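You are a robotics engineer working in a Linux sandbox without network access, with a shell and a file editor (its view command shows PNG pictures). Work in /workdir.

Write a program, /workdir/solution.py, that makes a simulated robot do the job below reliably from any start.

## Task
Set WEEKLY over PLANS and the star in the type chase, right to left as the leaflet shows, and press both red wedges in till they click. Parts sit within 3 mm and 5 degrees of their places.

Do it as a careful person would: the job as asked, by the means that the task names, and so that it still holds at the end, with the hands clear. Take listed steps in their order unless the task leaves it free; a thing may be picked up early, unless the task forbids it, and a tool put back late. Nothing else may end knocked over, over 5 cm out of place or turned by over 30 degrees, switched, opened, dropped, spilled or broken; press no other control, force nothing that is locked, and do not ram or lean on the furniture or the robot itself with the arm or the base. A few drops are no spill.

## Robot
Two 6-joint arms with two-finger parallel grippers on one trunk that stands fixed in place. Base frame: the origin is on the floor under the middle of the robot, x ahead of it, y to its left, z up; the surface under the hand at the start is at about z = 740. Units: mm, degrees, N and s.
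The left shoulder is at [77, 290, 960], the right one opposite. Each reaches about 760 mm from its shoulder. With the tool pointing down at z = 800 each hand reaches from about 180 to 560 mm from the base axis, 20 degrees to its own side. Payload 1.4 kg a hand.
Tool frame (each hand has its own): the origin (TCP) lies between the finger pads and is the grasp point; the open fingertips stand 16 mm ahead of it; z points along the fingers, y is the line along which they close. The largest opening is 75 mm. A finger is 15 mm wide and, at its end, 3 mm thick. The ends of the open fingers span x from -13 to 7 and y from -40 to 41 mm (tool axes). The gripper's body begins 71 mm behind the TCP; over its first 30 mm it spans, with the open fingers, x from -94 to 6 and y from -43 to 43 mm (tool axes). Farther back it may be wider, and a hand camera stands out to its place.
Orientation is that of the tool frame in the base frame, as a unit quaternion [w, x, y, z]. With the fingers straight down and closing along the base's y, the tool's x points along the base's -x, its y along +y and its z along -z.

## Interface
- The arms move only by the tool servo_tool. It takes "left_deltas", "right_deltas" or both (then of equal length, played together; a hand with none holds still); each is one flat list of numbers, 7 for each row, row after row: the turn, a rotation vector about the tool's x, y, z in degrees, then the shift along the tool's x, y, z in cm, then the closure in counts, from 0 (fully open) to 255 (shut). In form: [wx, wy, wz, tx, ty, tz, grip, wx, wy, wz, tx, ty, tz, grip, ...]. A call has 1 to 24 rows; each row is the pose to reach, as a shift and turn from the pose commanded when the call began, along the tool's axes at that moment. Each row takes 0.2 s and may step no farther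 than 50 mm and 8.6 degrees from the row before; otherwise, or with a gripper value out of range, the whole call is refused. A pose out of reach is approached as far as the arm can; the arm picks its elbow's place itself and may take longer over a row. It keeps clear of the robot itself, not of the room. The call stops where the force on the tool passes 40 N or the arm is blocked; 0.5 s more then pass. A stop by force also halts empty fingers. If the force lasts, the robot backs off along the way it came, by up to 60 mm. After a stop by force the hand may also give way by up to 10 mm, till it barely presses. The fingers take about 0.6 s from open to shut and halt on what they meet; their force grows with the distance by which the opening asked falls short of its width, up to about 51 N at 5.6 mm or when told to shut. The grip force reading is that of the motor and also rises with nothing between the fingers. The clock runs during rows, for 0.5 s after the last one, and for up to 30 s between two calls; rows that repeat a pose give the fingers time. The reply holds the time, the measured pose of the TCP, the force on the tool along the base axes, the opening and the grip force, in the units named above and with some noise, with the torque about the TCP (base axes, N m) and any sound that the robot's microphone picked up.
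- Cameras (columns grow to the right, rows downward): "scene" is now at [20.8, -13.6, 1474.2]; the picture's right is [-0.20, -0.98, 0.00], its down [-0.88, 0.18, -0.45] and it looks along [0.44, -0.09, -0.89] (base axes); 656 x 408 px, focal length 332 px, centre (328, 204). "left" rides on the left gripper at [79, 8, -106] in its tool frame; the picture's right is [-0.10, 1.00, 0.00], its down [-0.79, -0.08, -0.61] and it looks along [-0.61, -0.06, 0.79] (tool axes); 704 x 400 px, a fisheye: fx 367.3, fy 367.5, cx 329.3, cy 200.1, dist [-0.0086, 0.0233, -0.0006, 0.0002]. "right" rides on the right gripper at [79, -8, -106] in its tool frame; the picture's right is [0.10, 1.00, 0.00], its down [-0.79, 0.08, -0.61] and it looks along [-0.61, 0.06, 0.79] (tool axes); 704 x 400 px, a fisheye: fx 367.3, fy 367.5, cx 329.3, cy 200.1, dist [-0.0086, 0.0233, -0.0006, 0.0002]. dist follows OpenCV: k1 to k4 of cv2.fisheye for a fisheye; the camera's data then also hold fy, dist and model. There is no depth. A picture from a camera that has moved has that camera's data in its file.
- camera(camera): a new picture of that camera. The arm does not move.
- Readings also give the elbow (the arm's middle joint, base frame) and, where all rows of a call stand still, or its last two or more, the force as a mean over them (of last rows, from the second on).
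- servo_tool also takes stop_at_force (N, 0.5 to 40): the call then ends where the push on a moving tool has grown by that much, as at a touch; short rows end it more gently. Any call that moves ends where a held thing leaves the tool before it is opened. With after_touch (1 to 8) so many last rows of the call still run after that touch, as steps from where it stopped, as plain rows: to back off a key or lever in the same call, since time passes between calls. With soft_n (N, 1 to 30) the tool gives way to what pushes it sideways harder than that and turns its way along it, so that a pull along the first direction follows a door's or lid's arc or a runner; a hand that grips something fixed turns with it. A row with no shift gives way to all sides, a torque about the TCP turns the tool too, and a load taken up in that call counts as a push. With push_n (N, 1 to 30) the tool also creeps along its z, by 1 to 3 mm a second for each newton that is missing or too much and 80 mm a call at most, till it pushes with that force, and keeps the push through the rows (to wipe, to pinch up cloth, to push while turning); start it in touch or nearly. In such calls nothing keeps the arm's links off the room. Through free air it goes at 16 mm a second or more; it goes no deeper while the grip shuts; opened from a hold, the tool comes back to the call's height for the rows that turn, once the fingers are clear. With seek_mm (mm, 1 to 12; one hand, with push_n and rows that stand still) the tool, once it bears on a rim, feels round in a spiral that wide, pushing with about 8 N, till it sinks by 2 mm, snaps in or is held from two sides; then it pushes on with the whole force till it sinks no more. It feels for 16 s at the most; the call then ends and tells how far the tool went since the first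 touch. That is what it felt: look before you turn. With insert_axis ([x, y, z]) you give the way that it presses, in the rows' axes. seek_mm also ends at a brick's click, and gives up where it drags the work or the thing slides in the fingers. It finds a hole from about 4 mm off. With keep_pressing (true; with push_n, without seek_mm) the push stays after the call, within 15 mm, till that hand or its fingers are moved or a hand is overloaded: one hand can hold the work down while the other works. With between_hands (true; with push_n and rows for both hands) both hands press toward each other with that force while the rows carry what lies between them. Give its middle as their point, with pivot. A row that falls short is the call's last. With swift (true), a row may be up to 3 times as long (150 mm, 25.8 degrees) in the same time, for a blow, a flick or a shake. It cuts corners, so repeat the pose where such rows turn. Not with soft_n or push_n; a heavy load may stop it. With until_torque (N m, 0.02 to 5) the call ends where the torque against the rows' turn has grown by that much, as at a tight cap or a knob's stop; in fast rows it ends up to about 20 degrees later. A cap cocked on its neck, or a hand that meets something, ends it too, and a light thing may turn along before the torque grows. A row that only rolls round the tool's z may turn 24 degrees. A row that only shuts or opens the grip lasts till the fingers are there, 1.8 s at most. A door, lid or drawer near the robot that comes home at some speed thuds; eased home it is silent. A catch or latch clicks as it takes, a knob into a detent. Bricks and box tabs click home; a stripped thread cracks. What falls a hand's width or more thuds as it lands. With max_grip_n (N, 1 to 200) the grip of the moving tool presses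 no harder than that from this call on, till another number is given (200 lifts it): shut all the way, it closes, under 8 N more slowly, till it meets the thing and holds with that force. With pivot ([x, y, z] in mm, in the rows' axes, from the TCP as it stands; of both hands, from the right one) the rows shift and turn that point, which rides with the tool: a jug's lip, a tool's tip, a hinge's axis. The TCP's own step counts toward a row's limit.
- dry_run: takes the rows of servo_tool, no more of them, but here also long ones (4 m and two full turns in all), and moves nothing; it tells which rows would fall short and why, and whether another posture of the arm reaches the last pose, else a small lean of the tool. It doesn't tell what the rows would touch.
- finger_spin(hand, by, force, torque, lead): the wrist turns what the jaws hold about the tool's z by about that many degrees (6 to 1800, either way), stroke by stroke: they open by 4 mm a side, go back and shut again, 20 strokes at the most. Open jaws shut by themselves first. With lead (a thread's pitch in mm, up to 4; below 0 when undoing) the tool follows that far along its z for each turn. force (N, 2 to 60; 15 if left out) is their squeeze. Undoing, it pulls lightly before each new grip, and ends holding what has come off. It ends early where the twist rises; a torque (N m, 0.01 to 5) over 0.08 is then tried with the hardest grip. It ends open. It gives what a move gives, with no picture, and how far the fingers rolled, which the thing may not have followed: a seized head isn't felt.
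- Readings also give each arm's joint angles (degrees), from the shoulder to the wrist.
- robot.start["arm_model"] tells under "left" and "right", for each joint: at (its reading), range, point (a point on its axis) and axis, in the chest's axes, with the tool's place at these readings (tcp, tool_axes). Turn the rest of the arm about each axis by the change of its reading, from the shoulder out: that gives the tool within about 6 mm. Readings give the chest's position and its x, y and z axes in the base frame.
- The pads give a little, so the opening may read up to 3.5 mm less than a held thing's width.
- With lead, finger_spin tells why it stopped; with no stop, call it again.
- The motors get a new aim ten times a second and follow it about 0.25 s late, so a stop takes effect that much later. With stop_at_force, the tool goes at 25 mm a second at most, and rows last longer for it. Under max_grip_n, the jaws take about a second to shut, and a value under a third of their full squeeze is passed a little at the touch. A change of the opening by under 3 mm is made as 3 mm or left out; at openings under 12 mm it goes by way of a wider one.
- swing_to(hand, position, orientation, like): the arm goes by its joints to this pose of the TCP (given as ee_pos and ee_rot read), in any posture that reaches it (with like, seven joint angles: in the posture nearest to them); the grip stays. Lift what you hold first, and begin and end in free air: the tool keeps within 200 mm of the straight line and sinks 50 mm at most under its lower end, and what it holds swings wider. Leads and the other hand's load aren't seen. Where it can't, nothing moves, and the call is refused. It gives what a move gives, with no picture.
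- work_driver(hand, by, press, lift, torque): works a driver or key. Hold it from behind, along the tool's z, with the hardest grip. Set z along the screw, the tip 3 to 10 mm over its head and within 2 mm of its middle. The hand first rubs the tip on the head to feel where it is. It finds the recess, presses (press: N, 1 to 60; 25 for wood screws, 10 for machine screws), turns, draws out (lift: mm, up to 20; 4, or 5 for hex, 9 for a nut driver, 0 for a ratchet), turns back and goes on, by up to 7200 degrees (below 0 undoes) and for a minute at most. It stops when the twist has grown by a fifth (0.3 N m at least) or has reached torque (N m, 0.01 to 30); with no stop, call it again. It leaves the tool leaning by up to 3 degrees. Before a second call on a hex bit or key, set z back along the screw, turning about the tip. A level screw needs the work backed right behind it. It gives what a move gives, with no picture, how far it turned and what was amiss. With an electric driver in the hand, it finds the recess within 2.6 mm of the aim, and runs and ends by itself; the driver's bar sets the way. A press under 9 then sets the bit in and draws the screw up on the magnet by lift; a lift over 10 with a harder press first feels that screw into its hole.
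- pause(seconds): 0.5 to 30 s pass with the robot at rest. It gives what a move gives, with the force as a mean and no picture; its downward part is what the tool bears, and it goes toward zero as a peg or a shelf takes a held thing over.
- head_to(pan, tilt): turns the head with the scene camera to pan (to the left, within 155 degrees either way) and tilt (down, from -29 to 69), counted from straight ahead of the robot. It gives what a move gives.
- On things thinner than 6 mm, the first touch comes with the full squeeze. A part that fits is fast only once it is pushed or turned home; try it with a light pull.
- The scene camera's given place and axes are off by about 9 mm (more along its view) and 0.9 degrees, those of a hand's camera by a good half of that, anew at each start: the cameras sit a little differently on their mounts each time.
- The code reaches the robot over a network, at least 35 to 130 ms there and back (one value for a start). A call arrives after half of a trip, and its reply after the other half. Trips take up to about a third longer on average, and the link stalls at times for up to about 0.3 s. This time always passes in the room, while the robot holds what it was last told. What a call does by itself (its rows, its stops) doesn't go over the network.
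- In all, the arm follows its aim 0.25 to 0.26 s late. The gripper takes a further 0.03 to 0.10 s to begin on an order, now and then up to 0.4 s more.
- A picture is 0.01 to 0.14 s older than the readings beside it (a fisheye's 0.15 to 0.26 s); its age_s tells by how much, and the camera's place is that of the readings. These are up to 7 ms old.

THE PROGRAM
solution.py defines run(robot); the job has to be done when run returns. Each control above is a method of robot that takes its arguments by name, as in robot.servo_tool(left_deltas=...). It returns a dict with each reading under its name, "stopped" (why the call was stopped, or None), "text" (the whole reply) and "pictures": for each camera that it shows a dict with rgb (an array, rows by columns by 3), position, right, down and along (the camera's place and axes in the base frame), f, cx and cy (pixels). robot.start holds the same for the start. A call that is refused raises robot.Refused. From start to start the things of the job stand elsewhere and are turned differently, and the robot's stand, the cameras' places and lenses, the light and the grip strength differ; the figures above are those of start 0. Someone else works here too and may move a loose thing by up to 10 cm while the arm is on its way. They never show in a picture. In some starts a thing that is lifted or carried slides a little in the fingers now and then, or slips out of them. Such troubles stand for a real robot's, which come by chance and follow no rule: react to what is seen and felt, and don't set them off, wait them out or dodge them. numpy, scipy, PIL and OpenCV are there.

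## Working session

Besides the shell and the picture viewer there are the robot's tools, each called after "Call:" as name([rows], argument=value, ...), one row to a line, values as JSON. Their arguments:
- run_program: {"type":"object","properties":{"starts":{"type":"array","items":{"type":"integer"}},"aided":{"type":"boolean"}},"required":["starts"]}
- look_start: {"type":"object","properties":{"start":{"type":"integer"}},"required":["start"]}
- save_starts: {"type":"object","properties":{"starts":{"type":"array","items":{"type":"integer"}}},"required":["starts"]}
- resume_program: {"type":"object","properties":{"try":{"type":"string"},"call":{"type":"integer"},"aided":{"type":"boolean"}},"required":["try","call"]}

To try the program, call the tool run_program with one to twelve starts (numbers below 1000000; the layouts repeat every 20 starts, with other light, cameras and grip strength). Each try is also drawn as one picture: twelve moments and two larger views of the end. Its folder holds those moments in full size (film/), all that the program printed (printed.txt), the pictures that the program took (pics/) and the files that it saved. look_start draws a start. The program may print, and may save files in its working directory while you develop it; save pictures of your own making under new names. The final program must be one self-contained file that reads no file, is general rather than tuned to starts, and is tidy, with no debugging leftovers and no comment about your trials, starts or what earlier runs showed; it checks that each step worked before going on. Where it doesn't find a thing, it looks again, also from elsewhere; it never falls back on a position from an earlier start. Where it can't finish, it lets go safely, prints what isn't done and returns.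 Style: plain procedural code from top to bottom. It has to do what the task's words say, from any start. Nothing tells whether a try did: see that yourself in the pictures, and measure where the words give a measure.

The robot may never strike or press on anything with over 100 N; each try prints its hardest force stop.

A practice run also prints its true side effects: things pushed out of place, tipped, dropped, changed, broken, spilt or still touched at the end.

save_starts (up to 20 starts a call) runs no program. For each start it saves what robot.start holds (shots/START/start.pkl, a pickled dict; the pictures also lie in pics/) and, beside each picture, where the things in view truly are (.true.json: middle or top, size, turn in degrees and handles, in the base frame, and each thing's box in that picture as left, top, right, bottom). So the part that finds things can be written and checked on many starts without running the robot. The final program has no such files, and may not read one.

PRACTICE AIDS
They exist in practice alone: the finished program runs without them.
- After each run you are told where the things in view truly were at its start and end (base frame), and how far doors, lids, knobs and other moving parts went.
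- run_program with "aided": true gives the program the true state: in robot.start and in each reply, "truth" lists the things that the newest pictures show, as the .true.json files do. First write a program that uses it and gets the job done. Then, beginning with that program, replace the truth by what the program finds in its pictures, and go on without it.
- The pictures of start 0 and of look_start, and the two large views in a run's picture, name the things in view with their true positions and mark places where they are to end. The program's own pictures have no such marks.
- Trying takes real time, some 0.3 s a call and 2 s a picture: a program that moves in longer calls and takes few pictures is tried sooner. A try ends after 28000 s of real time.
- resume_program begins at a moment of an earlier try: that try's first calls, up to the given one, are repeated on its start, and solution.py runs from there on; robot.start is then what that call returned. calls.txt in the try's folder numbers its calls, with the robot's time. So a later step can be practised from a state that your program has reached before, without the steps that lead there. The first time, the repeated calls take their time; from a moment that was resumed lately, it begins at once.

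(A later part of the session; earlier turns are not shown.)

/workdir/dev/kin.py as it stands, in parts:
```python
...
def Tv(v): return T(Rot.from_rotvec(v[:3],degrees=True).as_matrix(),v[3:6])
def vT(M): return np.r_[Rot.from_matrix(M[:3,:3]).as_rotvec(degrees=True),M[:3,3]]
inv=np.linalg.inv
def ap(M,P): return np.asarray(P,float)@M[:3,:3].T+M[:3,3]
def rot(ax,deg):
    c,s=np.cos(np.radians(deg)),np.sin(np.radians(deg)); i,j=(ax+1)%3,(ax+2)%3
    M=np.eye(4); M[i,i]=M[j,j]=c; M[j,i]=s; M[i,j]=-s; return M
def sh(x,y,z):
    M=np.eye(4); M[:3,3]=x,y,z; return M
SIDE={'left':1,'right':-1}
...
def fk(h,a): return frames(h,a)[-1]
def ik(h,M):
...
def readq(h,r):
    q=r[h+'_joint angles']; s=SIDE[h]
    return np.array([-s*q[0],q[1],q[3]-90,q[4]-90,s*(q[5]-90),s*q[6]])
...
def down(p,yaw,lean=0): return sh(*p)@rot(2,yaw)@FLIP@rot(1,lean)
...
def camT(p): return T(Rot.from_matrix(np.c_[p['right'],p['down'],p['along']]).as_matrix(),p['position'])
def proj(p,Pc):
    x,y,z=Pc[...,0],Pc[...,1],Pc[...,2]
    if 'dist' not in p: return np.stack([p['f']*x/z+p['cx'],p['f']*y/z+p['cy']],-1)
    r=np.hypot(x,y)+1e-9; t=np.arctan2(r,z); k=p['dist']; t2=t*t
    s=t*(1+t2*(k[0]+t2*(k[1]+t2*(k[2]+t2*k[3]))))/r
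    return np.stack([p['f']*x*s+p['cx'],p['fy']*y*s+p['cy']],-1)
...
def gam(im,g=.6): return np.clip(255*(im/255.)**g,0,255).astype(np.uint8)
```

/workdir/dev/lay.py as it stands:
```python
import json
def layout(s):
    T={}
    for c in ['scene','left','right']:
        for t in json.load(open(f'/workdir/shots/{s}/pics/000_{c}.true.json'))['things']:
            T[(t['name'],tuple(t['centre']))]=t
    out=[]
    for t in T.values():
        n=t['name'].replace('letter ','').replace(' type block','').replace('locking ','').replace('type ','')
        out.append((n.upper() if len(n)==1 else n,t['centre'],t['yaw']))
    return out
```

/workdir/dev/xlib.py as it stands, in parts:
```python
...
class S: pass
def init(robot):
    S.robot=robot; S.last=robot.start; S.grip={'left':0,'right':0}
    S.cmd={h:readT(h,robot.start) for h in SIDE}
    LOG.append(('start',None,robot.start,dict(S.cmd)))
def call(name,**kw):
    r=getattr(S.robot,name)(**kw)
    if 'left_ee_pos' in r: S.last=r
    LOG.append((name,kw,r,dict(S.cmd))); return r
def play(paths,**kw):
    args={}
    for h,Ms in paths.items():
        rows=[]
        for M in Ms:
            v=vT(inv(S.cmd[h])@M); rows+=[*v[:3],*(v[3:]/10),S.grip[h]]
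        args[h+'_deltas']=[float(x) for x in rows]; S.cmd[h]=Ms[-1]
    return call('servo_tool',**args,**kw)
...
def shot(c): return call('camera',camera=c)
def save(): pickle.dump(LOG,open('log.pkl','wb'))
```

View /workdir/v/a.png

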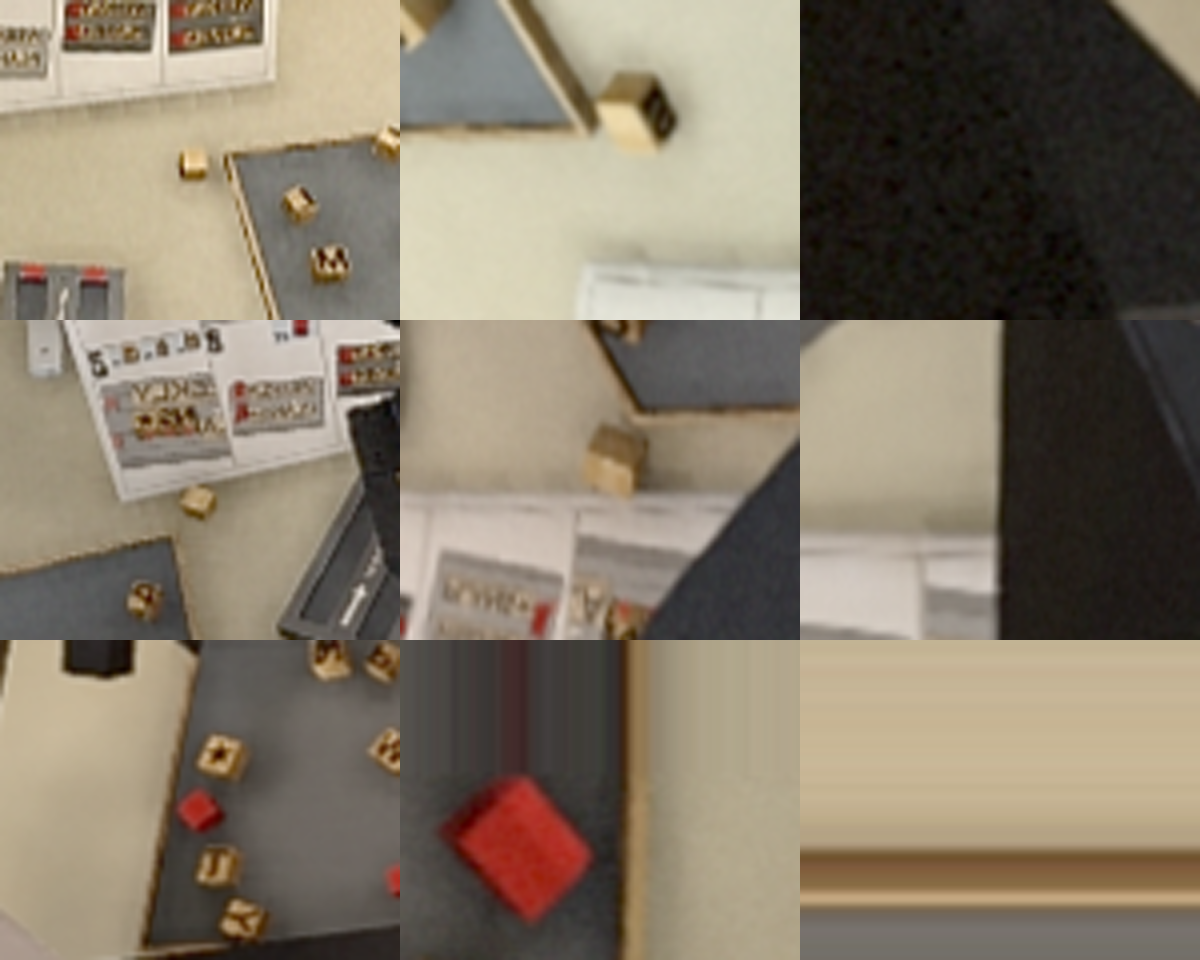

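```bash
cd /workdir/dev && cat >> xlib.py <<'EOF'
def jmove(h,a,hold=3,via=None):
    a0=ik(h,S.cmd[h]); P=[]
    for b in ([] if via is None else via)+[a]:
        n=1
        while True:
            Ms=[fk(h,a0+(b-a0)*i/n) for i in range(n+1)]
            d=np.array([vT(inv(A)@B) for A,B in zip(Ms,Ms[1:])])
            if np.linalg.norm(d[:,:3],axis=1).max()<8.2 and np.linalg.norm(d[:,3:],axis=1).max()<45: break
            n+=1
        P+=Ms[1:]; a0=b
    P+=[P[-1]]*hold
    for i in range(0,len(P),12): r=play({h:P[i:i+12]})
    if r['stopped'] or np.abs(readq(h,r)-a).max()>4: print('ODD',r['stopped'],a,readq(h,r)-a,r['text'][:200])
    return r
def okq(a): return a is not None and a[2]>-60 and a[2]<78 and -170<a[3]<-12 and abs(a[5])<112 and abs(a[4])<60 and -60<a[1]<100
EOF
cat > e3.py <<'EOF'
def run(robot):
    init(robot)
    try:
        tr={}
        for t in robot.start['truth']: tr[(t['name'],tuple(t['centre']))]=t
        ch=[t for t in tr.values() if t['name']=='type chase'][0]; c=np.array(ch['centre'])+[0,0,10]
        rng=np.random.default_rng(int(c[0]*7+abs(c[1])))
        park={h:ik(h,down([230,470*SIDE[h],920],30*SIDE[h])) for h in SIDE}
        for h in SIDE: jmove(h,park[h])
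        shot('scene')
        def sample(h,tgt,dist,zmin):
            for k in range(5000):
                M=down([0,0,0],rng.uniform(-180,180),rng.uniform(-25,15))@rot(0,rng.uniform(-10,10))
                d=rng.uniform(*dist); th=np.radians(rng.uniform(17,34))
                M[:3,3]=tgt-M[:3,:3]@np.array([79-d*np.sin(th),rng.uniform(-30,30),-106+d*np.cos(th)])
                a=ik(h,M)
                B=ap(M,[[-94,43,-71],[-94,-43,-71],[-94,43,-200],[-94,-43,-200],[100,0,-90],[0,0,16]])
                if okq(a) and B[:,2].min()>zmin and (B[:,0]<c[0]+105+.35*(B[:,2]-740)).all(): return a
        def go(h,a):
            a0=ik(h,S.cmd[h]); low=min(fk(h,a0+(a-a0)*t)[2,3] for t in np.linspace(0,1,9))
            via=None
            if low<795:
                m=(a+a0)/2; m[1]-=(800-low)/4; via=[m]
            jmove(h,a,via=via); call('pause',seconds=.5); shot(h)
        for h in SIDE:
            jmove(h,ik(h,down([c[0]+20,c[1]+120*SIDE[h],860],-30*SIDE[h])))
            for g in (0,85,170,255,0):
                S.grip[h]=g; play({h:[S.cmd[h]]*5}); shot(h)
            for i in range(12):
                a=sample(h,c,(170,290),800)
                if a is not None: go(h,a)
            mine=[t for t in tr.values() if 'chase' not in t['name'] and 'tray' not in t['name'] and t['centre'][1]*SIDE[h]>0]
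            for t in mine:
                for k in range(4 if t['tilt'] else 1):
                    a=sample(h,np.array(t['centre']),(165,230),795)
                    if a is not None: go(h,a)
                    else: print('none',t)
            M=S.cmd[h].copy(); M[2,3]+=30
            if okq(ik(h,M)): jmove(h,ik(h,M))
            jmove(h,park[h])
    finally:
        save()
EOF
cat kin.py xlib.py e3.py > ../solution.py
```

```text
(no output)
```

Call:
run_program(starts=[7,18,10,3,14], aided=true)

```text
start 7: the program ran to its end; ended at 239 s after 165 calls; force stops 0; side effects: none; picture: runs/006_start7/film.png
truly, at the start (base frame, mm): type chase middle [375.0, -50.0, 750.0], turned 170.0 degrees; letter w type block middle [440.0, 277.0, 758.0], turned 87.0 degrees; letter e type block middle [497.0, -468.0, 758.0], turned -29.0 degrees; letter e type block middle [413.0, 321.0, 758.0], turned 40.0 degrees; letter k type block middle [348.0, -369.0, 758.0], turned 5.0 degrees; letter l type block middle [500.0, -280.0, 758.0], turned -68.0 degrees; letter y type block middle [426.0, 163.0, 758.0], turned -13.0 degrees; letter p type block middle [424.0, 55.0, 752.0], turned 88.0 degrees; letter l type block middle [557.0, -380.0, 758.0], turned -50.0 degrees; letter a type block middle [468.0, -387.0, 758.0], turned -2.0 degrees; letter n type block middle [555.0, 282.0, 758.0], turned 96.0 degrees; letter s type block middle [562.0, -196.0, 749.0], turned 85.0 degrees; star type block middle [503.0, 258.0, 758.0], turned -33.0 degrees; locking wedge middle [392.0, 218.0, 756.0], turned -76.0 degrees; locking wedge middle [386.0, 128.0, 756.0], turned 40.0 degrees; letter r type block middle [363.0, -437.0, 758.0], turned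 -84.0 degrees
truly, at the end (base frame, mm): type chase middle [375.0, -50.0, 750.0], turned 170.0 degrees; letter w type block middle [440.0, 277.0, 758.0], turned 87.0 degrees; letter e type block middle [497.0, -468.0, 758.0], turned -29.0 degrees; letter e type block middle [413.0, 321.0, 758.0], turned 40.0 degrees; letter k type block middle [348.0, -369.0, 758.0], turned 5.0 degrees; letter l type block middle [500.0, -280.0, 758.0], turned -68.0 degrees; letter y type block middle [426.0, 163.0, 758.0], turned -13.0 degrees; letter p type block middle [424.0, 55.0, 752.0], turned 88.0 degrees; letter l type block middle [557.0, -380.0, 758.0], turned -50.0 degrees; letter a type block middle [468.0, -387.0, 758.0], turned -2.0 degrees; letter n type block middle [555.0, 282.0, 758.0], turned 96.0 degrees; letter s type block middle [562.0, -196.0, 749.0], turned 85.0 degrees; star type block middle [503.0, 258.0, 758.0], turned -33.0 degrees; locking wedge middle [392.0, 218.0, 756.0], turned -76.0 degrees; locking wedge middle [386.0, 128.0, 756.0], turned 40.0 degrees; letter r type block middle [363.0, -437.0, 758.0], turned -84.0 degrees
none {'name': 'letter n type block', 'centre': [555.0, 282.0, 758.0], 'size': [24.0, 24.0, 23.0], 'yaw': 96.0, 'tilt': 0, 'foot_top_z': [746.0, 769.0]}
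none {'name': 'letter s type block', 'centre': [562.0, -196.0, 749.0], 'size': [18.0, 24.0, 23.0], 'yaw': 85.0, 'tilt': 90, 'foot_top_z': [740.0, 758.0]}
none {'name': 'letter s type block', 'centre': [562.0, -196.0, 749.0], 'size': [18.0, 24.0, 23.0], 'yaw': 85.0, 'tilt': 90, 'foot_top_z': [740.0, 758.0]}
none {'name': 'letter s type block', 'centre': [562.0, -196.0, 749.0], 'size': [18.0, 24.0, 23.0], 'yaw': 85.0, 'tilt': 90, 'foot_top_z': [740.0, 758.0]}
none {'name': 'letter s type block', 'centre': [562.0, -196.0, 749.0], 'size': [18.0, 24.0, 23.0], 'yaw': 85.0, 'tilt': 90, 'foot_top_z': [740.0, 758.0]}

start 18: the program crashed; ended at 6 s after 4 calls; force stops 0; side effects: none; picture: runs/006_start18/film.png
truly, at the start (base frame, mm): type chase middle [487.0, -88.0, 750.0], turned 145.0 degrees; letter w type block middle [386.0, 285.0, 758.0], turned 11.0 degrees; letter e type block middle [451.0, -437.0, 758.0], turned 68.0 degrees; letter e type block middle [592.0, 54.0, 750.0], turned 148.0 degrees; letter k type block middle [473.0, -375.0, 758.0], turned 0.0 degrees; letter l type block middle [596.0, -481.0, 752.0], turned 122.0 degrees; letter y type block middle [303.0, 165.0, 758.0], turned 108.0 degrees; letter p type block middle [493.0, 110.0, 758.0], turned -111.0 degrees; letter l type block middle [504.0, -455.0, 758.0], turned -133.0 degrees; letter a type block middle [543.0, -301.0, 758.0], turned -52.0 degrees; letter n type block middle [411.0, 147.0, 758.0], turned -109.0 degrees; letter s type block middle [412.0, -332.0, 758.0], turned -96.0 degrees; star type block middle [339.0, 116.0, 758.0], turned 164.0 degrees; locking wedge middle [408.0, 204.0, 756.0], turned -159.0 degrees; locking wedge middle [379.0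, 48.0, 750.0], turned -151.0 degrees; letter m type block middle [452.0, -283.0, 758.0], turned -96.0 degrees
truly, at the end (base frame, mm): type chase middle [487.0, -88.0, 750.0], turned 145.0 degrees; letter w type block middle [386.0, 285.0, 758.0], turned 11.0 degrees; letter e type block middle [451.0, -437.0, 758.0], turned 68.0 degrees; letter e type block middle [592.0, 54.0, 750.0], turned 148.0 degrees; letter k type block middle [473.0, -375.0, 758.0], turned 0.0 degrees; letter l type block middle [596.0, -481.0, 752.0], turned 122.0 degrees; letter y type block middle [303.0, 165.0, 758.0], turned 108.0 degrees; letter p type block middle [493.0, 110.0, 758.0], turned -111.0 degrees; letter l type block middle [504.0, -455.0, 758.0], turned -133.0 degrees; letter a type block middle [543.0, -301.0, 758.0], turned -52.0 degrees; letter n type block middle [411.0, 147.0, 758.0], turned -109.0 degrees; letter s type block middle [412.0, -332.0, 758.0], turned -96.0 degrees; star type block middle [339.0, 116.0, 758.0], turned 164.0 degrees; locking wedge middle [408.0, 204.0, 756.0], turned -159.0 degrees; locking wedge middle [379.0, 48.0, 750.0], turned -151.0 degrees; letter r type block middle [362.0, -419.0, 758.0], turned -91.0 degrees
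Traceback (most recent call last):
  File "solution.py", line 132, in run
    jmove(h,ik(h,down([c[0]+20,c[1]+120*SIDE[h],860],-30*SIDE[h])))
    ~~~~~^^^^^^^^^^^^^^^^^^^^^^^^^^^^^^^^^^^^^^^^^^^^^^^^^^^^^^^^^^
  File "solution.py", line 97, in jmove
    Ms=[fk(h,a0+(b-a0)*i/n) for i in range(n+1)]
                 ~^~~
TypeError: unsupported operand type(s) for -: 'NoneType' and 'float'

start 10: the program ran to its end; ended at 243 s after 178 calls; force stops 0; side effects: none; picture: runs/006_start10/film.png
truly, at the start (base frame, mm): type chase middle [380.0, -7.0, 750.0], turned 39.0 degrees; letter w type block middle [325.0, 207.0, 758.0], turned -130.0 degrees; letter e type block middle [447.0, -384.0, 758.0], turned 92.0 degrees; letter e type block middle [425.0, 170.0, 758.0], turned -74.0 degrees; letter k type block middle [311.0, -314.0, 758.0], turned 63.0 degrees; letter l type block middle [396.0, -379.0, 758.0], turned -20.0 degrees; letter y type block middle [204.0, 317.0, 758.0], turned 157.0 degrees; letter p type block middle [409.0, 216.0, 758.0], turned 57.0 degrees; letter l type block middle [292.0, -425.0, 758.0], turned 29.0 degrees; letter a type block middle [401.0, -432.0, 758.0], turned -35.0 degrees; letter n type block middle [418.0, 261.0, 758.0], turned -84.0 degrees; letter s type block middle [295.0, -222.0, 758.0], turned -9.0 degrees; star type block middle [338.0, 343.0, 758.0], turned -21.0 degrees; locking wedge middle [296.0, 359.0, 755.0], turned -52.0 degrees; locking wedge middle [221.0, 197.0, 756.0], turned 14.0 degrees; letter r type block middle [246.0, -400.0, 758.0], turned -96.0 degrees
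truly, at the end (base frame, mm): type chase middle [380.0, -7.0, 750.0], turned 39.0 degrees; letter w type block middle [325.0, 207.0, 758.0], turned -130.0 degrees; letter e type block middle [447.0, -384.0, 758.0], turned 92.0 degrees; letter e type block middle [425.0, 170.0, 758.0], turned -74.0 degrees; letter k type block middle [311.0, -314.0, 758.0], turned 63.0 degrees; letter l type block middle [396.0, -379.0, 758.0], turned -20.0 degrees; letter y type block middle [204.0, 317.0, 758.0], turned 157.0 degrees; letter p type block middle [409.0, 216.0, 758.0], turned 57.0 degrees; letter l type block middle [292.0, -425.0, 758.0], turned 29.0 degrees; letter a type block middle [401.0, -432.0, 758.0], turned -35.0 degrees; letter n type block middle [418.0, 261.0, 758.0], turned -84.0 degrees; letter s type block middle [295.0, -222.0, 758.0], turned -9.0 degrees; star type block middle [338.0, 343.0, 758.0], turned -21.0 degrees; locking wedge middle [296.0, 359.0, 755.0], turned -52.0 degrees; locking wedge middle [221.0, 197.0, 756.0], turned 14.0 degrees; letter r type block middle [246.0, -400.0, 758.0], turned -96.0 degrees
 [-0.011, -0.356, 0.934, -0.035]
left_ft_force: [2.1, -0.1, 0.1]
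left_moment: [0.05, 0.02, -0.01]
left_width: 74.8
left_finger_force: 0.0
l
ODD None [-18.62 -17.8   61.55 -46.28  -5.51  66.05] [ 4.32  3.5  -4.05  0.68  1.51 -9.95] time_s: 131.1
left_ee_pos: [203.2, 213.9, 853.5]
left_ee_rot: [-0.002, -0.355, 0.934, -0.04]
left_ft_force: [0.9, 1.5, -1.4]
left_mean force: [0.46, 1.35, -1.92]
left_moment: [0.01, -0.07, -0.05]
left
ODD None [ 42.69   4.11  24.12 -28.23  -0.   -12.69] [-6.09  4.59 -8.92  1.83 -1.1   1.39] time_s: 133.9
left_ee_pos: [278.0, 468.8, 934.4]
left_ee_rot: [0.023, -0.219, 0.975, 0.0]
left_ft_force: [-3.4, -2.9, -1.3]
left_mean force: [-2.95, -2.26, -0.98]
left_moment: [0.02, -0.06, 0.04]
left
ODD None [ -47.42  -11.06   65.55  -63.89    9.22 -106.71] [ 3.82  6.36 -7.55  3.19  1.78 22.81] time_s: 226.4
left_ee_pos: [279.9, 471.9, 935.6]
left_ee_rot: [0.024, -0.216, 0.976, 0.002]
left_ft_force: [-1.2, -1.0, -0.8]
left_mean force: [-0.88, -1.22, -0.16]
left_moment: [0.02, -0.04, 0.04]
le
ODD None [-26.11  39.8   -5.91 -23.57  -0.73 -45.2 ] [14.31 -4.4   4.21 -2.83 -3.97  9.2 ] time_s: 231.7
left_ee_pos: [279.9, 472.0, 935.5]
left_ee_rot: [0.024, -0.216, 0.976, 0.002]
left_ft_force: [-0.6, -1.1, 0.2]
left_mean force: [-0.65, -0.74, -0.01]
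left_moment: [-0.02, -0.06, 0.11]
le
ODD None [ 13.8   10.04  39.23 -46.16   1.96 -55.44] [11.8  -9.14 11.67 -0.54 -5.06 13.24] time_s: 235.5
left_ee_pos: [279.9, 472.0, 935.5]
left_ee_rot: [0.024, -0.216, 0.976, 0.002]
left_ft_force: [-1.5, -0.6, -0.9]
left_mean force: [-0.66, -0.62, -0.33]
left_moment: [-0.01, -0.03, 0.06]
l
ODD None [-31.51 -29.96  66.68 -59.45   6.88  -5.87] [ 38.11  19.06 -12.08  11.45  -6.98 -17.83] time_s: 237.8
left_ee_pos: [279.9, 472.0, 935.5]
left_ee_rot: [0.024, -0.216, 0.976, 0.002]
left_ft_force: [-1.4, -0.9, 0.2]
left_moment: [0.01, 0.0, 0.01]
left_width: 74.8
left_finger_force: 0.0
left
ODD None [-31.51 -33.17  60.84 -50.41   6.88  -5.87] [ 38.01  21.37 -10.94   8.01  -6.28 -15.63] time_s: 240.4
left_ee_pos: [279.9, 472.0, 935.5]
left_ee_rot: [0.024, -0.216, 0.976, 0.002]
left_ft_force: [-1.0, 0.1, 0.1]
left_mean force: [-1.06, -0.72, -0.43]
left_moment: [0.0, -0.04, 0.05]
left_
ODD None [-42.69   4.11  24.12 -28.23  -0.    12.69] [ 33.49  15.99  -8.62  10.13  -3.4  -12.99] time_s: 242.4
left_ee_pos: [279.9, 472.0, 935.5]
left_ee_rot: [0.024, -0.216, 0.976, 0.002]
left_ft_force: [-0.1, -1.1, -0.3]
left_mean force: [-0.83, -0.71, 0.05]
left_moment: [-0.01, -0.06, 0.03]
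le

start 3: the program ran to its end; ended at 231 s after 162 calls; force stops 0; side effects: none; picture: runs/006_start3/film.png
truly, at the start (base frame, mm): type chase middle [278.0, 25.0, 750.0], turned 55.0 degrees; letter w type block middle [317.0, 431.0, 758.0], turned 62.0 degrees; letter e type block middle [382.0, -230.0, 758.0], turned 84.0 degrees; letter e type block middle [289.0, 227.0, 758.0], turned 116.0 degrees; letter k type block middle [289.0, -297.0, 758.0], turned 142.0 degrees; letter l type block middle [400.0, -179.0, 758.0], turned -19.0 degrees; letter y type block middle [453.0, 376.0, 758.0], turned -129.0 degrees; letter p type block middle [465.0, 309.0, 758.0], turned 71.0 degrees; letter l type block middle [224.0, -193.0, 758.0], turned 45.0 degrees; letter a type block middle [335.0, -278.0, 758.0], turned -139.0 degrees; letter n type block middle [417.0, 324.0, 758.0], turned -67.0 degrees; letter s type block middle [276.0, -173.0, 758.0], turned -177.0 degrees; star type block middle [337.0, 309.0, 758.0], turned 6.0 degrees; locking wedge middle [291.0, 345.0, 756.0], turned -131.0 degrees; locking wedge middle [270.0, 264.0, 756.0], turned -86.0 degrees; first type tray middle [344.0, 340.0, 745.0], turned -86.0 degrees
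truly, at the end (base frame, mm): type chase middle [278.0, 25.0, 750.0], turned 55.0 degrees; letter w type block middle [317.0, 431.0, 758.0], turned 62.0 degrees; letter e type block middle [382.0, -230.0, 758.0], turned 84.0 degrees; letter e type block middle [289.0, 227.0, 758.0], turned 116.0 degrees; letter k type block middle [289.0, -297.0, 758.0], turned 142.0 degrees; letter l type block middle [400.0, -179.0, 758.0], turned -19.0 degrees; letter y type block middle [453.0, 376.0, 758.0], turned -129.0 degrees; letter p type block middle [465.0, 309.0, 758.0], turned 71.0 degrees; letter l type block middle [224.0, -193.0, 758.0], turned 45.0 degrees; letter a type block middle [335.0, -278.0, 758.0], turned -139.0 degrees; letter n type block middle [417.0, 324.0, 758.0], turned -67.0 degrees; letter s type block middle [276.0, -173.0, 758.0], turned -177.0 degrees; star type block middle [337.0, 309.0, 758.0], turned 6.0 degrees; locking wedge middle [291.0, 345.0, 756.0], turned -131.0 degrees; locking wedge middle [270.0, 264.0, 756.0], turned -86.0 degrees; letter r type block middle [253.0, -352.0, 758.0], turned -89.0 degrees
 [0.004, 0.253, 0.967, -0.007]
left_ft_force: [-1.3, -1.2, 0.1]
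left_mean force: [-2.48, -1.24, 0.13]
left_moment: [0.04, 0.0, 0.01]
left_w
ODD None [-13.92  28.62  20.24 -34.36   2.11  14.78] [ 6.12 -1.92  2.96 -1.54 -2.61  2.72] time_s: 115.1
left_ee_pos: [299.4, 252.5, 824.3]
left_ee_rot: [-0.12, -0.085, 0.989, 0.023]
left_ft_force: [-4.1, 0.9, 1.5]
left_mean force: [-3.86, 0.92, 0.19]
left_moment: [-0.02, -0.07, -0.01]
left
ODD None [-13.92  25.15  17.61 -28.25   2.11  14.78] [ 6.12  0.45  2.59 -1.15 -2.61  2.72] time_s: 117.8
left_ee_pos: [296.0, 253.0, 845.9]
left_ee_rot: [-0.14, -0.085, 0.986, 0.027]
left_ft_force: [-0.3, -0.4, -1.5]
left_mean force: [-0.53, 0.27, -2.42]
left_moment: [-0.01, -0.05, -0.04]
l
ODD None [ 42.69   4.11  24.12 -28.23  -0.   -12.69] [ 8.51 -3.21  4.28 -0.17  0.2   1.79] time_s: 120.4
left_ee_pos: [191.3, 477.4, 917.0]
left_ee_rot: [-0.007, -0.344, 0.939, -0.002]
left_ft_force: [2.0, 1.6, 0.3]
left_mean force: [1.78, 2.02, 0.81]
left_moment: [-0.02, 0.05, 0.03]
left_w
ODD None [ 63.41 -17.31  68.41 -51.06 -10.42  90.  ] [-15.41  12.11 -13.31   2.26  10.62   4.4 ] time_s: 214.1
left_ee_pos: [189.2, 474.4, 915.9]
left_ee_rot: [-0.009, -0.344, 0.939, -0.005]
left_ft_force: [0.3, 1.1, -0.3]
left_moment: [0.03, 0.0, 0.03]
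left_width: 75.0
left_finger_force: 0.1
lef
ODD None [  6.95   4.75  50.48 -74.65   1.13  -9.09] [-3.15 11.55 -9.98  6.45  2.67 -8.31] time_s: 221.2
left_ee_pos: [189.1, 474.3, 915.9]
left_ee_rot: [-0.009, -0.344, 0.939, -0.005]
left_ft_force: [0.3, 0.4, 0.7]
left_mean force: [0.49, 0.69, -0.18]
left_moment: [0.0, 0.0, 0.05]
left_wid
ODD None [ 45.     6.37  42.8  -48.55 -23.97 -86.8 ] [-10.9   11.23 -14.2    5.35   9.97   0.7 ] time_s: 224.8
left_ee_pos: [189.1, 474.3, 915.9]
left_ee_rot: [-0.009, -0.344, 0.939, -0.005]
left_ft_force: [0.8, 0.9, 0.7]
left_mean force: [0.28, 0.44, -0.06]
left_moment: [0.01, 0.01, 0.03]
left_w
ODD None [ 45.     2.53  38.99 -40.91 -23.97 -86.8 ] [-11.4   13.27 -13.89   4.41   9.87   0.9 ] time_s: 227.5
left_ee_pos: [188.8, 474.4, 915.9]
left_ee_rot: [-0.009, -0.343, 0.939, -0.005]
left_ft_force: [0.3, 0.3, 0.1]
left_mean force: [0.46, 0.43, -0.16]
left_moment: [0.01, 0.03, 0.02]
left_w
ODD None [-42.69   4.11  24.12 -28.23  -0.    12.69] [ -0.01   9.49  -2.52   2.43  -1.5  -12.19] time_s: 230.7
left_ee_pos: [188.8, 474.4, 915.9]
left_ee_rot: [-0.009, -0.343, 0.939, -0.005]
left_ft_force: [1.1, 0.4, -0.2]
left_mean force: [0.53, 0.2, 0.03]
left_moment: [0.05, 0.01, -0.03]
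left_w

start 14: the program ran to its end; ended at 219 s after 169 calls; force stops 0; side effects: none; picture: runs/006_start14/film.png
truly, at the start (base frame, mm): type chase middle [447.0, -52.0, 750.0], turned 54.0 degrees; letter w type block middle [410.0, 309.0, 758.0], turned -102.0 degrees; letter e type block middle [538.0, -295.0, 758.0], turned -172.0 degrees; letter e type block middle [463.0, 205.0, 758.0], turned -163.0 degrees; letter k type block middle [536.0, -359.0, 758.0], turned 153.0 degrees; letter l type block middle [491.0, -263.0, 758.0], turned 97.0 degrees; letter y type block middle [559.0, 290.0, 758.0], turned 85.0 degrees; letter p type block middle [518.0, 327.0, 758.0], turned -121.0 degrees; letter l type block middle [406.0, -253.0, 758.0], turned 179.0 degrees; letter a type block middle [359.0, -316.0, 758.0], turned 178.0 degrees; letter n type block middle [367.0, 168.0, 758.0], turned -151.0 degrees; letter s type block middle [444.0, -451.0, 758.0], turned 151.0 degrees; star type block middle [455.0, 298.0, 758.0], turned 171.0 degrees; locking wedge middle [356.0, 251.0, 756.0], turned -95.0 degrees; locking wedge middle [319.0, 167.0, 756.0], turned 119.0 degrees; letter t type block middle [365.0, 322.0, 758.0], turned -101.0 degrees
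truly, at the end (base frame, mm): type chase middle [447.0, -52.0, 750.0], turned 54.0 degrees; letter w type block middle [410.0, 309.0, 758.0], turned -102.0 degrees; letter e type block middle [538.0, -295.0, 758.0], turned -172.0 degrees; letter e type block middle [463.0, 205.0, 758.0], turned -163.0 degrees; letter k type block middle [536.0, -359.0, 758.0], turned 153.0 degrees; letter l type block middle [491.0, -263.0, 758.0], turned 97.0 degrees; letter y type block middle [559.0, 290.0, 758.0], turned 85.0 degrees; letter p type block middle [518.0, 327.0, 758.0], turned -121.0 degrees; letter l type block middle [406.0, -253.0, 758.0], turned 179.0 degrees; letter a type block middle [359.0, -316.0, 758.0], turned 178.0 degrees; letter n type block middle [367.0, 168.0, 758.0], turned -151.0 degrees; letter s type block middle [444.0, -451.0, 758.0], turned 151.0 degrees; star type block middle [455.0, 298.0, 758.0], turned 171.0 degrees; locking wedge middle [356.0, 251.0, 756.0], turned -95.0 degrees; locking wedge middle [319.0, 167.0, 756.0], turned 119.0 degrees; letter r type block middle [359.0, -420.0, 758.0], turned -90.0 degrees
ODD None [-29.71  66.98 -61.67  -5.31  -0.    -0.29] [-0.09 -2.08  2.87 -8.99 -0.4  -0.91] time_s: 11.1
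left_ee_pos: [493.7, 51.0, 861.6]
left_ee_rot: [0.069, 0.267, 0.961, -0.021]
left_ft_force: [-7.4, 5.1, -2.7]
left_mean force: [-8.61, 4.3, -2.83]
left_moment: [-0.29, -0.46, -0.02]
left_
```

```bash
ls /workdir/runs; df -h /workdir | tail -1; du -sh /workdir/runs
```

```text
002_start1
003_start1
004_start1
005_start1
006_start10
006_start14
006_start18
006_start3
006_start7
/dev/vda        252G  1.8G   80G   3% /
320M	/workdir/runs
```

```bash
cd /workdir/dev && cat > m8.py <<'EOF'
from kin import *
seen=0
for s in (10,3,14,7):
  L=pickle.load(open(f'../runs/006_start{s}/log.pkl','rb'))
  k0=set(L[0][2].keys()); n=0
  for nm,k,r,c in L:
    if nm!='servo_tool': continue
    ex=[l for l in r['text'].split('\n') if not any(l.startswith(x) for x in k0) and 'mean force' not in l and 'joints allow' not in l]
    if ex and n<4:
        h='left' if 'left_deltas' in k else 'right'; n+=1
        print(s,h,r['time_s'],ex,[x for x in r if x not in k0 and 'mean' not in x and 'allow' not in x],ik(h,c[h]),readq(h,r),r[h+'_ee_pos'])
EOF
python3 m8.py
```

```text
10 left 93.5 ["left hand out of reach, approached as far as the arm can: row 9 (row 9: the arm would meet the robot's body; short by 31.0 mm and 8.0 degrees)"] ['left hand out of reach, approached as far as the arm can'] [ 33.98 -19.15  64.08 -38.01  -0.41  88.82] [ 28.7 -13.1  57.4 -39.4  -1.   85.2] [216.7, 332.5, 850.6]
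10 left 128.4 ["left hand out of reach, approached as far as the arm can: row 5 (row 5: the arm would meet the robot's body; short by 10.0 mm and 2.0 degrees)"] ['left hand out of reach, approached as far as the arm can'] [-18.62 -11.97  65.98 -56.54  -5.51  66.05] [-14.2  -8.6  60.3 -53.   -3.9  56.1] [203.4, 214.3, 828.1]
10 right 225.4 ["right hand out of reach, approached as far as the arm can: row 9 (row 9: the arm would meet the robot's body; short by 6.0 mm and 9.0 degrees)"] ['right hand out of reach, approached as far as the arm can'] [ -47.42  -11.06   65.55  -63.89    9.22 -106.71] [-43.5  -4.6  57.9 -60.6  11.  -83.4] [269.2, -395.6, 834.7]
10 right 237.8 ["right hand out of reach, approached as far as the arm can: row 2 (row 2: the arm would meet the robot's body; short by 13.0 mm and 2.0 degrees)"] ['right hand out of reach, approached as far as the arm can'] [-31.51 -29.96  66.68 -59.45   6.88  -5.87] [  6.6 -10.9  54.6 -48.   -0.1 -23.7] [223.5, -263.3, 850.6]
3 left 87.1 ["left hand out of reach, approached as far as the arm can: row 8 (row 8: the arm would meet the robot's body; short by 11.0 mm and 10.0 degrees)"] ['left hand out of reach, approached as far as the arm can'] [-34.87  -6.04  63.86 -65.85   6.05 -81.55] [-31.6  -4.4  62.1 -64.3   5.  -73.6] [257.1, 245.5, 812.8]
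3 right 204.9 ["right hand out of reach, approached as far as the arm can: row 4 (row 4: the arm would meet the robot's body; short by 7.0 mm and 1.0 degrees)"] ['right hand out of reach, approached as far as the arm can'] [-19.09 -23.19  69.78 -64.73  14.52  17.08] [-17.3 -20.8  67.7 -63.5  13.1  16.2] [225.3, -324.7, 828.2]
3 right 214.1 ["right hand out of reach, approached as far as the arm can: row 6 (row 6: the arm would meet the robot's body; short by 23.0 mm and 7.0 degrees)"] ['right hand out of reach, approached as far as the arm can'] [ 63.41 -17.31  68.41 -51.06 -10.42  90.  ] [ 48.   -5.2  55.1 -48.8   0.2  94.4] [225.3, -181.0, 834.0]
```

```bash
cd /workdir/dev && cat > trk.py <<'EOF'
from kin import *
def views(path):
    L=pickle.load(open(path,'rb')); out=[]; last=None
    for e in L:
        r=e[2]
        if 'left_ee_pos' in r: last=r
        for c,p in r['pictures'].items():
            if c!='scene': out.append(dict(h=c,pic=p,r=last,truth=r.get('truth'),cmd=e[3][c] if len(e)>3 else None))
    return out
def seg(a,b,z,step,trim=.8):
    a,b=np.array(a,float),np.array(b,float); L=np.linalg.norm(b-a); d=(b-a)/L
    if L<2*trim+.3: t=np.array([L/2])
    else: n=max(1,int(round((L-2*trim)/step))); t=trim+(np.arange(n)+.5)*(L-2*trim)/n
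    return np.c_[a+t[:,None]*d,np.full(len(t),z)],np.tile([d[1],-d[0],0],(len(t),1))
def box(x0,x1,y0,y1): return [(x0,y0),(x1,y0),(x1,y1),(x0,y1)]
def prep(pic):
    if 'img' not in pic:
        g=cv2.GaussianBlur(pic['rgb'].astype(np.float32),(0,0),.7)
        pic['img']=np.sqrt(g+4)
    return pic['img']
def search(pic,M,P,N,W,reach):
    """W: colour weights; the feature falls along N. Zero weights: any strong step."""
    img=prep(pic); Pc=ap(M,P); u=proj(pic,Pc)
    tang=np.cross(N,[0,0,1.]) if N.shape[1]==3 else N[:,3:]
    t=proj(pic,ap(M,P+.2*tang))-u; t/=np.linalg.norm(t,axis=1,keepdims=True)+1e-9
    n=np.c_[t[:,1],-t[:,0]]; n*=np.sign(((proj(pic,ap(M,P+.2*N[:,:3]))-u)*n).sum(1))[:,None]
    s=np.arange(-reach-1.5,reach+1.6,.5)
    prof=0
    for k in (-1,0,1):
        g=(u[:,None]+s[None,:,None]*n[:,None]+k*t[:,None]).astype(np.float32)
        prof=prof+cv2.remap(img,g[...,0],g[...,1],cv2.INTER_LINEAR,borderMode=cv2.BORDER_REPLICATE)/3
    d=prof[:,:-2]-prof[:,2:]; s=s[1:-1]
    lum=d.mean(2); chroma=np.linalg.norm(d-lum[...,None],axis=2)
    g=np.where(W.any(1)[:,None],(d*W[:,None]).sum(2),np.hypot(lum,1.5*chroma))
    peak=(g[:,1:-1]>=g[:,:-2])&(g[:,1:-1]>g[:,2:])
    sc=np.where(peak,g[:,1:-1],0)*np.exp(-.5*(s[1:-1]/(.7*reach))**2)
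    k=sc.argmax(1)+1; i=np.arange(len(P)); a,b,c=g[i,k-1],g[i,k],g[i,k+1]
    off=s[k]+.25*(a-c)/np.minimum(a-2*b+c,-1e-6)
    h,w=img.shape[:2]
    ok=(sc.max(1)>0)&(u[:,0]>4)&(u[:,0]<w-5)&(u[:,1]>4)&(u[:,1]<h-5)&(Pc[:,2]>20)
    return u,n,np.where(ok,off,0),np.where(ok,b,0)
def fit(pic,M0,model,sig,reaches,mask=None,weak=.25):
    v=np.zeros(6); sig=np.array(sig,float)
    for reach in reaches:
        M=M0@Tv(v); P,N,W,I=model(M)
        u,n,off,st=search(pic,M,P,N,W,reach)
        w0=np.clip((st-weak)/weak/2,0,1)
        if mask is not None:
            ui=np.clip(np.round(u).astype(int),0,[mask.shape[1]-1,mask.shape[0]-1]); w0=w0*~mask[ui[:,1],ui[:,0]]
        J=np.stack([((proj(pic,ap(M0@Tv(v+.05*e),P))-u)*n).sum(1)/.05 for e in np.eye(6)],1)
        dv=np.zeros(6)
        for k in range(8):
            r=off-J@dv; c=max(.5,reach*.6*.7**k); w=w0/(1+(r/c)**2)**2
            A=(J.T*w)@J+np.diag(1/sig**2); dv=np.linalg.solve(A,(J.T*w)@off-v/sig**2)
        v=v+dv
    return dict(M=M0@Tv(v),A=A,r=off-J@dv,w=w,w0=w0,I=I,u=u,n=n,off=off,st=st,P=P,N=N)
GEO=dict(ox=89,oy=52,cx=75,ci=13.7,co=38.3,rx0=-87.5,rx1=-76.5,ry0=17,ry1=35,tip=25,hb=37,hw=6.5,sw=2.3,tail=67,depth=10)
LUM=np.array([1,1,1.])/3; RED=np.array([.8,-.5,-.3]); ANY=np.zeros(3)
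def chase_model(M,g=GEO):
    eye=inv(M)[:3,3]; out=[]
    def add(a,b,z,w,name,step=3):
        P,N=seg(a,b,z,step); out.append((P,N,np.tile(w,(len(P),1)),[name]*len(P)))
    def poly(pts): return zip(pts,pts[1:]+pts[:1])
    for i,(a,b) in enumerate(poly(box(-g['ox'],g['ox'],-g['oy'],g['oy']))):
        P,N=seg(a,b,0,200); f=(eye-P[0])@N[0]
        if f<-3: add(a,b,0,ANY,f'out{i}s')
        elif f>25: add(a,b,0,LUM,f'out{i}f')
    for sy in (1,-1):
        y0,y1=sorted((sy*g['ci'],sy*g['co']))
        for i,(a,b) in enumerate(poly(box(-g['cx'],g['cx'],y0,y1)[::-1])):
            P,N=seg(a,b,0,200)
            if (eye-P[0])@N[0]>.17*eye[2]: add(a,b,0,LUM,f'ch{sy}_{i}')
        y0,y1=sorted((sy*g['ry0'],sy*g['ry1']))
        for i,(a,b) in enumerate(poly(box(g['rx0'],g['rx1'],y0,y1))): add(a,b,0,RED,f'red{sy}_{i}',1.5)
    A=[(g['tip'],0),(g['hb'],-g['hw']),(g['hb'],-g['sw']),(g['tail'],-g['sw']),(g['tail'],g['sw']),(g['hb'],g['sw']),(g['hb'],g['hw'])]
    for i,(a,b) in enumerate(poly(A)): add(a,b,0,np.array([.6,.4,0]),f'arr{i}',1.5)
    return [np.concatenate(x) for x in zip(*out)]
def finger_mask(pic):
    g=cv2.GaussianBlur(pic['rgb'],(0,0),1.5).max(2)
    m=np.zeros(g.shape,np.uint8)
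    return m
def draw(pic,f,s=2):
    im=cv2.resize(gam(pic['rgb']),None,fx=s,fy=s,interpolation=cv2.INTER_CUBIC)
    for u,w in zip(f['u'],f['w']):
        if abs(u).max()<2000: cv2.circle(im,tuple(int(x) for x in (u+.5)*s),1,(0,255,0) if w>.3 else (255,0,255),-1)
    return im
EOF
cat > m9.py <<'EOF'
from trk import *
from lay import *
def coarse(pic,M0):
    best=None
    for dx in (-18,-9,0,9,18):
      for dy in (-18,-9,0,9,18):
        f=fit(pic,M0@sh(dx,dy,0),chase_model,[3,3,3,10,10,5],[14,8,4,2])
        if best is None or f['w'].sum()>best['w'].sum(): best=f
    return fit(pic,best['M'],chase_model,[30,30,30,100,100,100],[3,2,2])
OUT={}
ims=[]
for s in (7,10,3,14):
    V=views(f'../runs/006_start{s}/log.pkl'); c=[x for x in layout(s) if x[0]=='chase'][0]; C=sh(*c[1])@sh(0,0,10)@rot(2,c[2])
    for i,v in enumerate(V):
        M0=inv(camT(v['pic']))@C; u=proj(v['pic'],M0[:3,3])
        if not(120<u[0]<580 and 20<u[1]<260) or v['r'][v['h']+'_width']<70 or np.linalg.norm(M0[:3,3])>330: continue
        f=coarse(v['pic'],M0); OUT[s,i]=f['M'],f['w'].sum(),f['A']
        print(s,i,v['h'],int(f['w'].sum()),len(f['w']),vT(inv(M0)@f['M']),end=' | ' if len(OUT)%2 else '\n')
        if s==7 and len(ims)<24: ims.append(draw(v['pic'],f,1))
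pickle.dump(OUT,open('chasefits.pkl','wb'))
cv2.imwrite('../v/a.png',np.vstack([np.hstack([x[:300,50:650] for x in ims[i*6:i*6+6:2]]) for i in range(4)])[:,:,::-1])
EOF
time python3 m9.py | head -30
```

```text
7 2 left 213 428 [-1.96  1.34 -1.21 -5.07 -8.49 -6.85] | 7 6 left 216 428 [-2.02  1.36 -1.24 -5.03 -8.53 -6.56]
7 7 left 183 379 [-1.8   2.08 -0.63 -4.76 -4.27  0.62] | 7 8 left 219 444 [ -1.45   1.63  -1.48 -12.26   2.4   -0.11]
7 9 left 194 369 [ -1.63   2.32  -1.43 -10.     8.63   1.93] | 7 10 left 140 296 [-1.92  1.68 -0.84 -4.88 -7.05 -2.26]
7 11 left 206 385 [-2.42  1.44 -1.37  3.67 -4.4  -3.77] | 7 12 left 244 428 [ -1.56   2.27  -0.63 -10.2   -0.11   1.79]
7 13 left 170 379 [-1.54  2.63 -1.27 -5.55 -3.48  5.41] | 7 14 left 222 369 [-1.7   2.43 -1.19 -3.82 -5.68  3.39]
7 15 left 160 379 [-2.13  1.94 -1.46  0.6  -6.23 -3.66] | 7 16 left 151 385 [-2.01  1.96 -1.54 -9.84 10.45  7.34]
7 17 left 183 345 [-1.78  1.49 -0.61 -4.73 -6.42 -2.77] | 7 18 left 259 444 [ -1.57   2.24  -1.36 -11.31   5.31   1.44]
7 26 right 187 444 [-0.46 -0.05 -1.09  1.79 -0.67 -0.56] | 7 30 right 191 444 [-0.31 -0.14 -1.    1.88 -0.68 -0.54]
7 31 right 159 428 [-0.84 -0.42 -0.62  3.09 -0.6  -1.08] | 7 32 right 155 345 [-0.17 -1.33 -1.25  4.96 -1.89  0.97]
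7 33 right 157 320 [ 0.12 -0.32 -1.11  5.26  0.46  1.36] | 7 34 right 149 428 [-0.68 -0.32 -1.26  1.99  1.16 -0.03]
7 35 right 142 379 [-0.36 -0.82 -1.44  2.45 -2.83 -0.2 ] | 7 36 right 178 379 [-0.6  -0.21 -0.82  1.94 -7.55  0.41]
7 37 right 161 444 [-0.42 -0.16 -1.26  2.59  2.58 -0.68] | 7 38 right 185 428 [-0.4  -0.6  -1.01 -0.91  2.23 -1.49]
7 39 right 191 369 [-0.03 -0.24 -0.72  1.13  1.98 -1.46] | 7 40 right 168 428 [-0.46 -0.64 -0.8  -2.54  1.86 -1.83]
7 41 right 107 379 [-0.01 -1.21 -1.38  3.18 -3.43  0.44] | 7 42 right 166 428 [ 0.02  0.16 -0.84  0.42  2.41  1.73]
10 2 left 169 394 [ -4.94  -1.05   4.22  -5.24 -24.72   0.99] | 10 6 left 176 394 [ -4.95  -0.93   4.09  -4.99 -24.75   1.2 ]
10 7 left 107 428 [  6.06   1.2    3.31  -8.58 -21.82   4.23] | 10 8 left 162 385 [ -4.12  -0.17   4.03  -3.39 -18.89   3.27]
10 9 left 183 428 [ -5.47   1.1    3.43 -19.56 -22.89   0.51] | 10 10 left 142 345 [ -5.28   0.04   3.73 -26.23 -11.37  -2.13]
10 11 left 148 379 [ -6.12   0.81   4.02  -7.62 -13.38   3.01] | 10 12 left 237 369 [ -4.17   0.07   3.87 -20.97  -6.02  -0.05]
10 13 left 166 335 [ -5.16   0.16   3.78 -25.47 -17.48   0.45] | 10 14 left 185 369 [ -4.32  -0.06   3.98 -19.01 -12.19   5.57]
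10 15 left 151 379 [ -4.21  -0.13   4.14  -3.85 -16.55   0.44] | 10 16 left 211 428 [ -4.38   0.55   3.3  -21.84 -15.25   7.81]
10 17 left 143 379 [ -5.9   -1.3    3.27  -7.04 -17.19  -0.9 ] | 10 18 left 135 379 [ -5.22   0.95   3.81  -5.28 -21.54   4.  ]
10 30 right 216 428 [ 2.12  0.17  0.73 -0.96  1.15  7.05] | 10 34 right 224 428 [ 2.42 -0.02  0.77 -1.37  1.99  7.54]
10 35 right 238 444 [ 1.98  0.11  0.96 -4.26  4.75  3.82] | 10 36 right 220 444 [ 1.73  1.3   0.76 -7.91  3.95  3.07]
10 37 right 174 385 [ 2.28  0.57  0.82 -0.82  5.29  2.9 ] | 10 38 right 227 428 [ 2.98  1.06  0.85 -1.26  6.41  2.64]
10 39 right 242 428 [ 3.1   0.26  0.46 -0.37  4.7   5.39] | 10 40 right 164 385 [ 1.98  1.02  1.12 -1.11  6.2   2.41]
10 41 right 188 379 [ 2.27  0.67  1.24 -1.54  3.62  1.8 ] | 10 42 right 205 369 [ 2.23  0.14  1.02 -2.44 -1.64  3.34]
10 43 right 227 444 [2.91 0.6  1.01 0.92 2.38 5.41] | 10 44 right 206 428 [2.76 0.61 0.9  1.08 2.42 4.91]
10 45 right 161 395 [ 2.67  1.16  0.27 -2.91  0.76  1.75] | 10 46 right 195 385 [ 2.5   1.    0.7  -0.17  3.73  1.33]
3 2 left 203 394 [-3.19  0.53 -1.16 -5.81 -8.61  2.44] | 3 6 left 197 394 [-3.17  0.59 -1.37 -6.44 -8.36  2.5 ]
3 7 left 159 428 [ -2.07   1.51  -1.09 -14.35  -4.19   7.11] | 3 8 left 222 444 [ -2.68   1.3   -1.28 -10.28 -10.06   0.09]
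real	0m53.951s
user	0m53.640s
sys	0m0.226s
```

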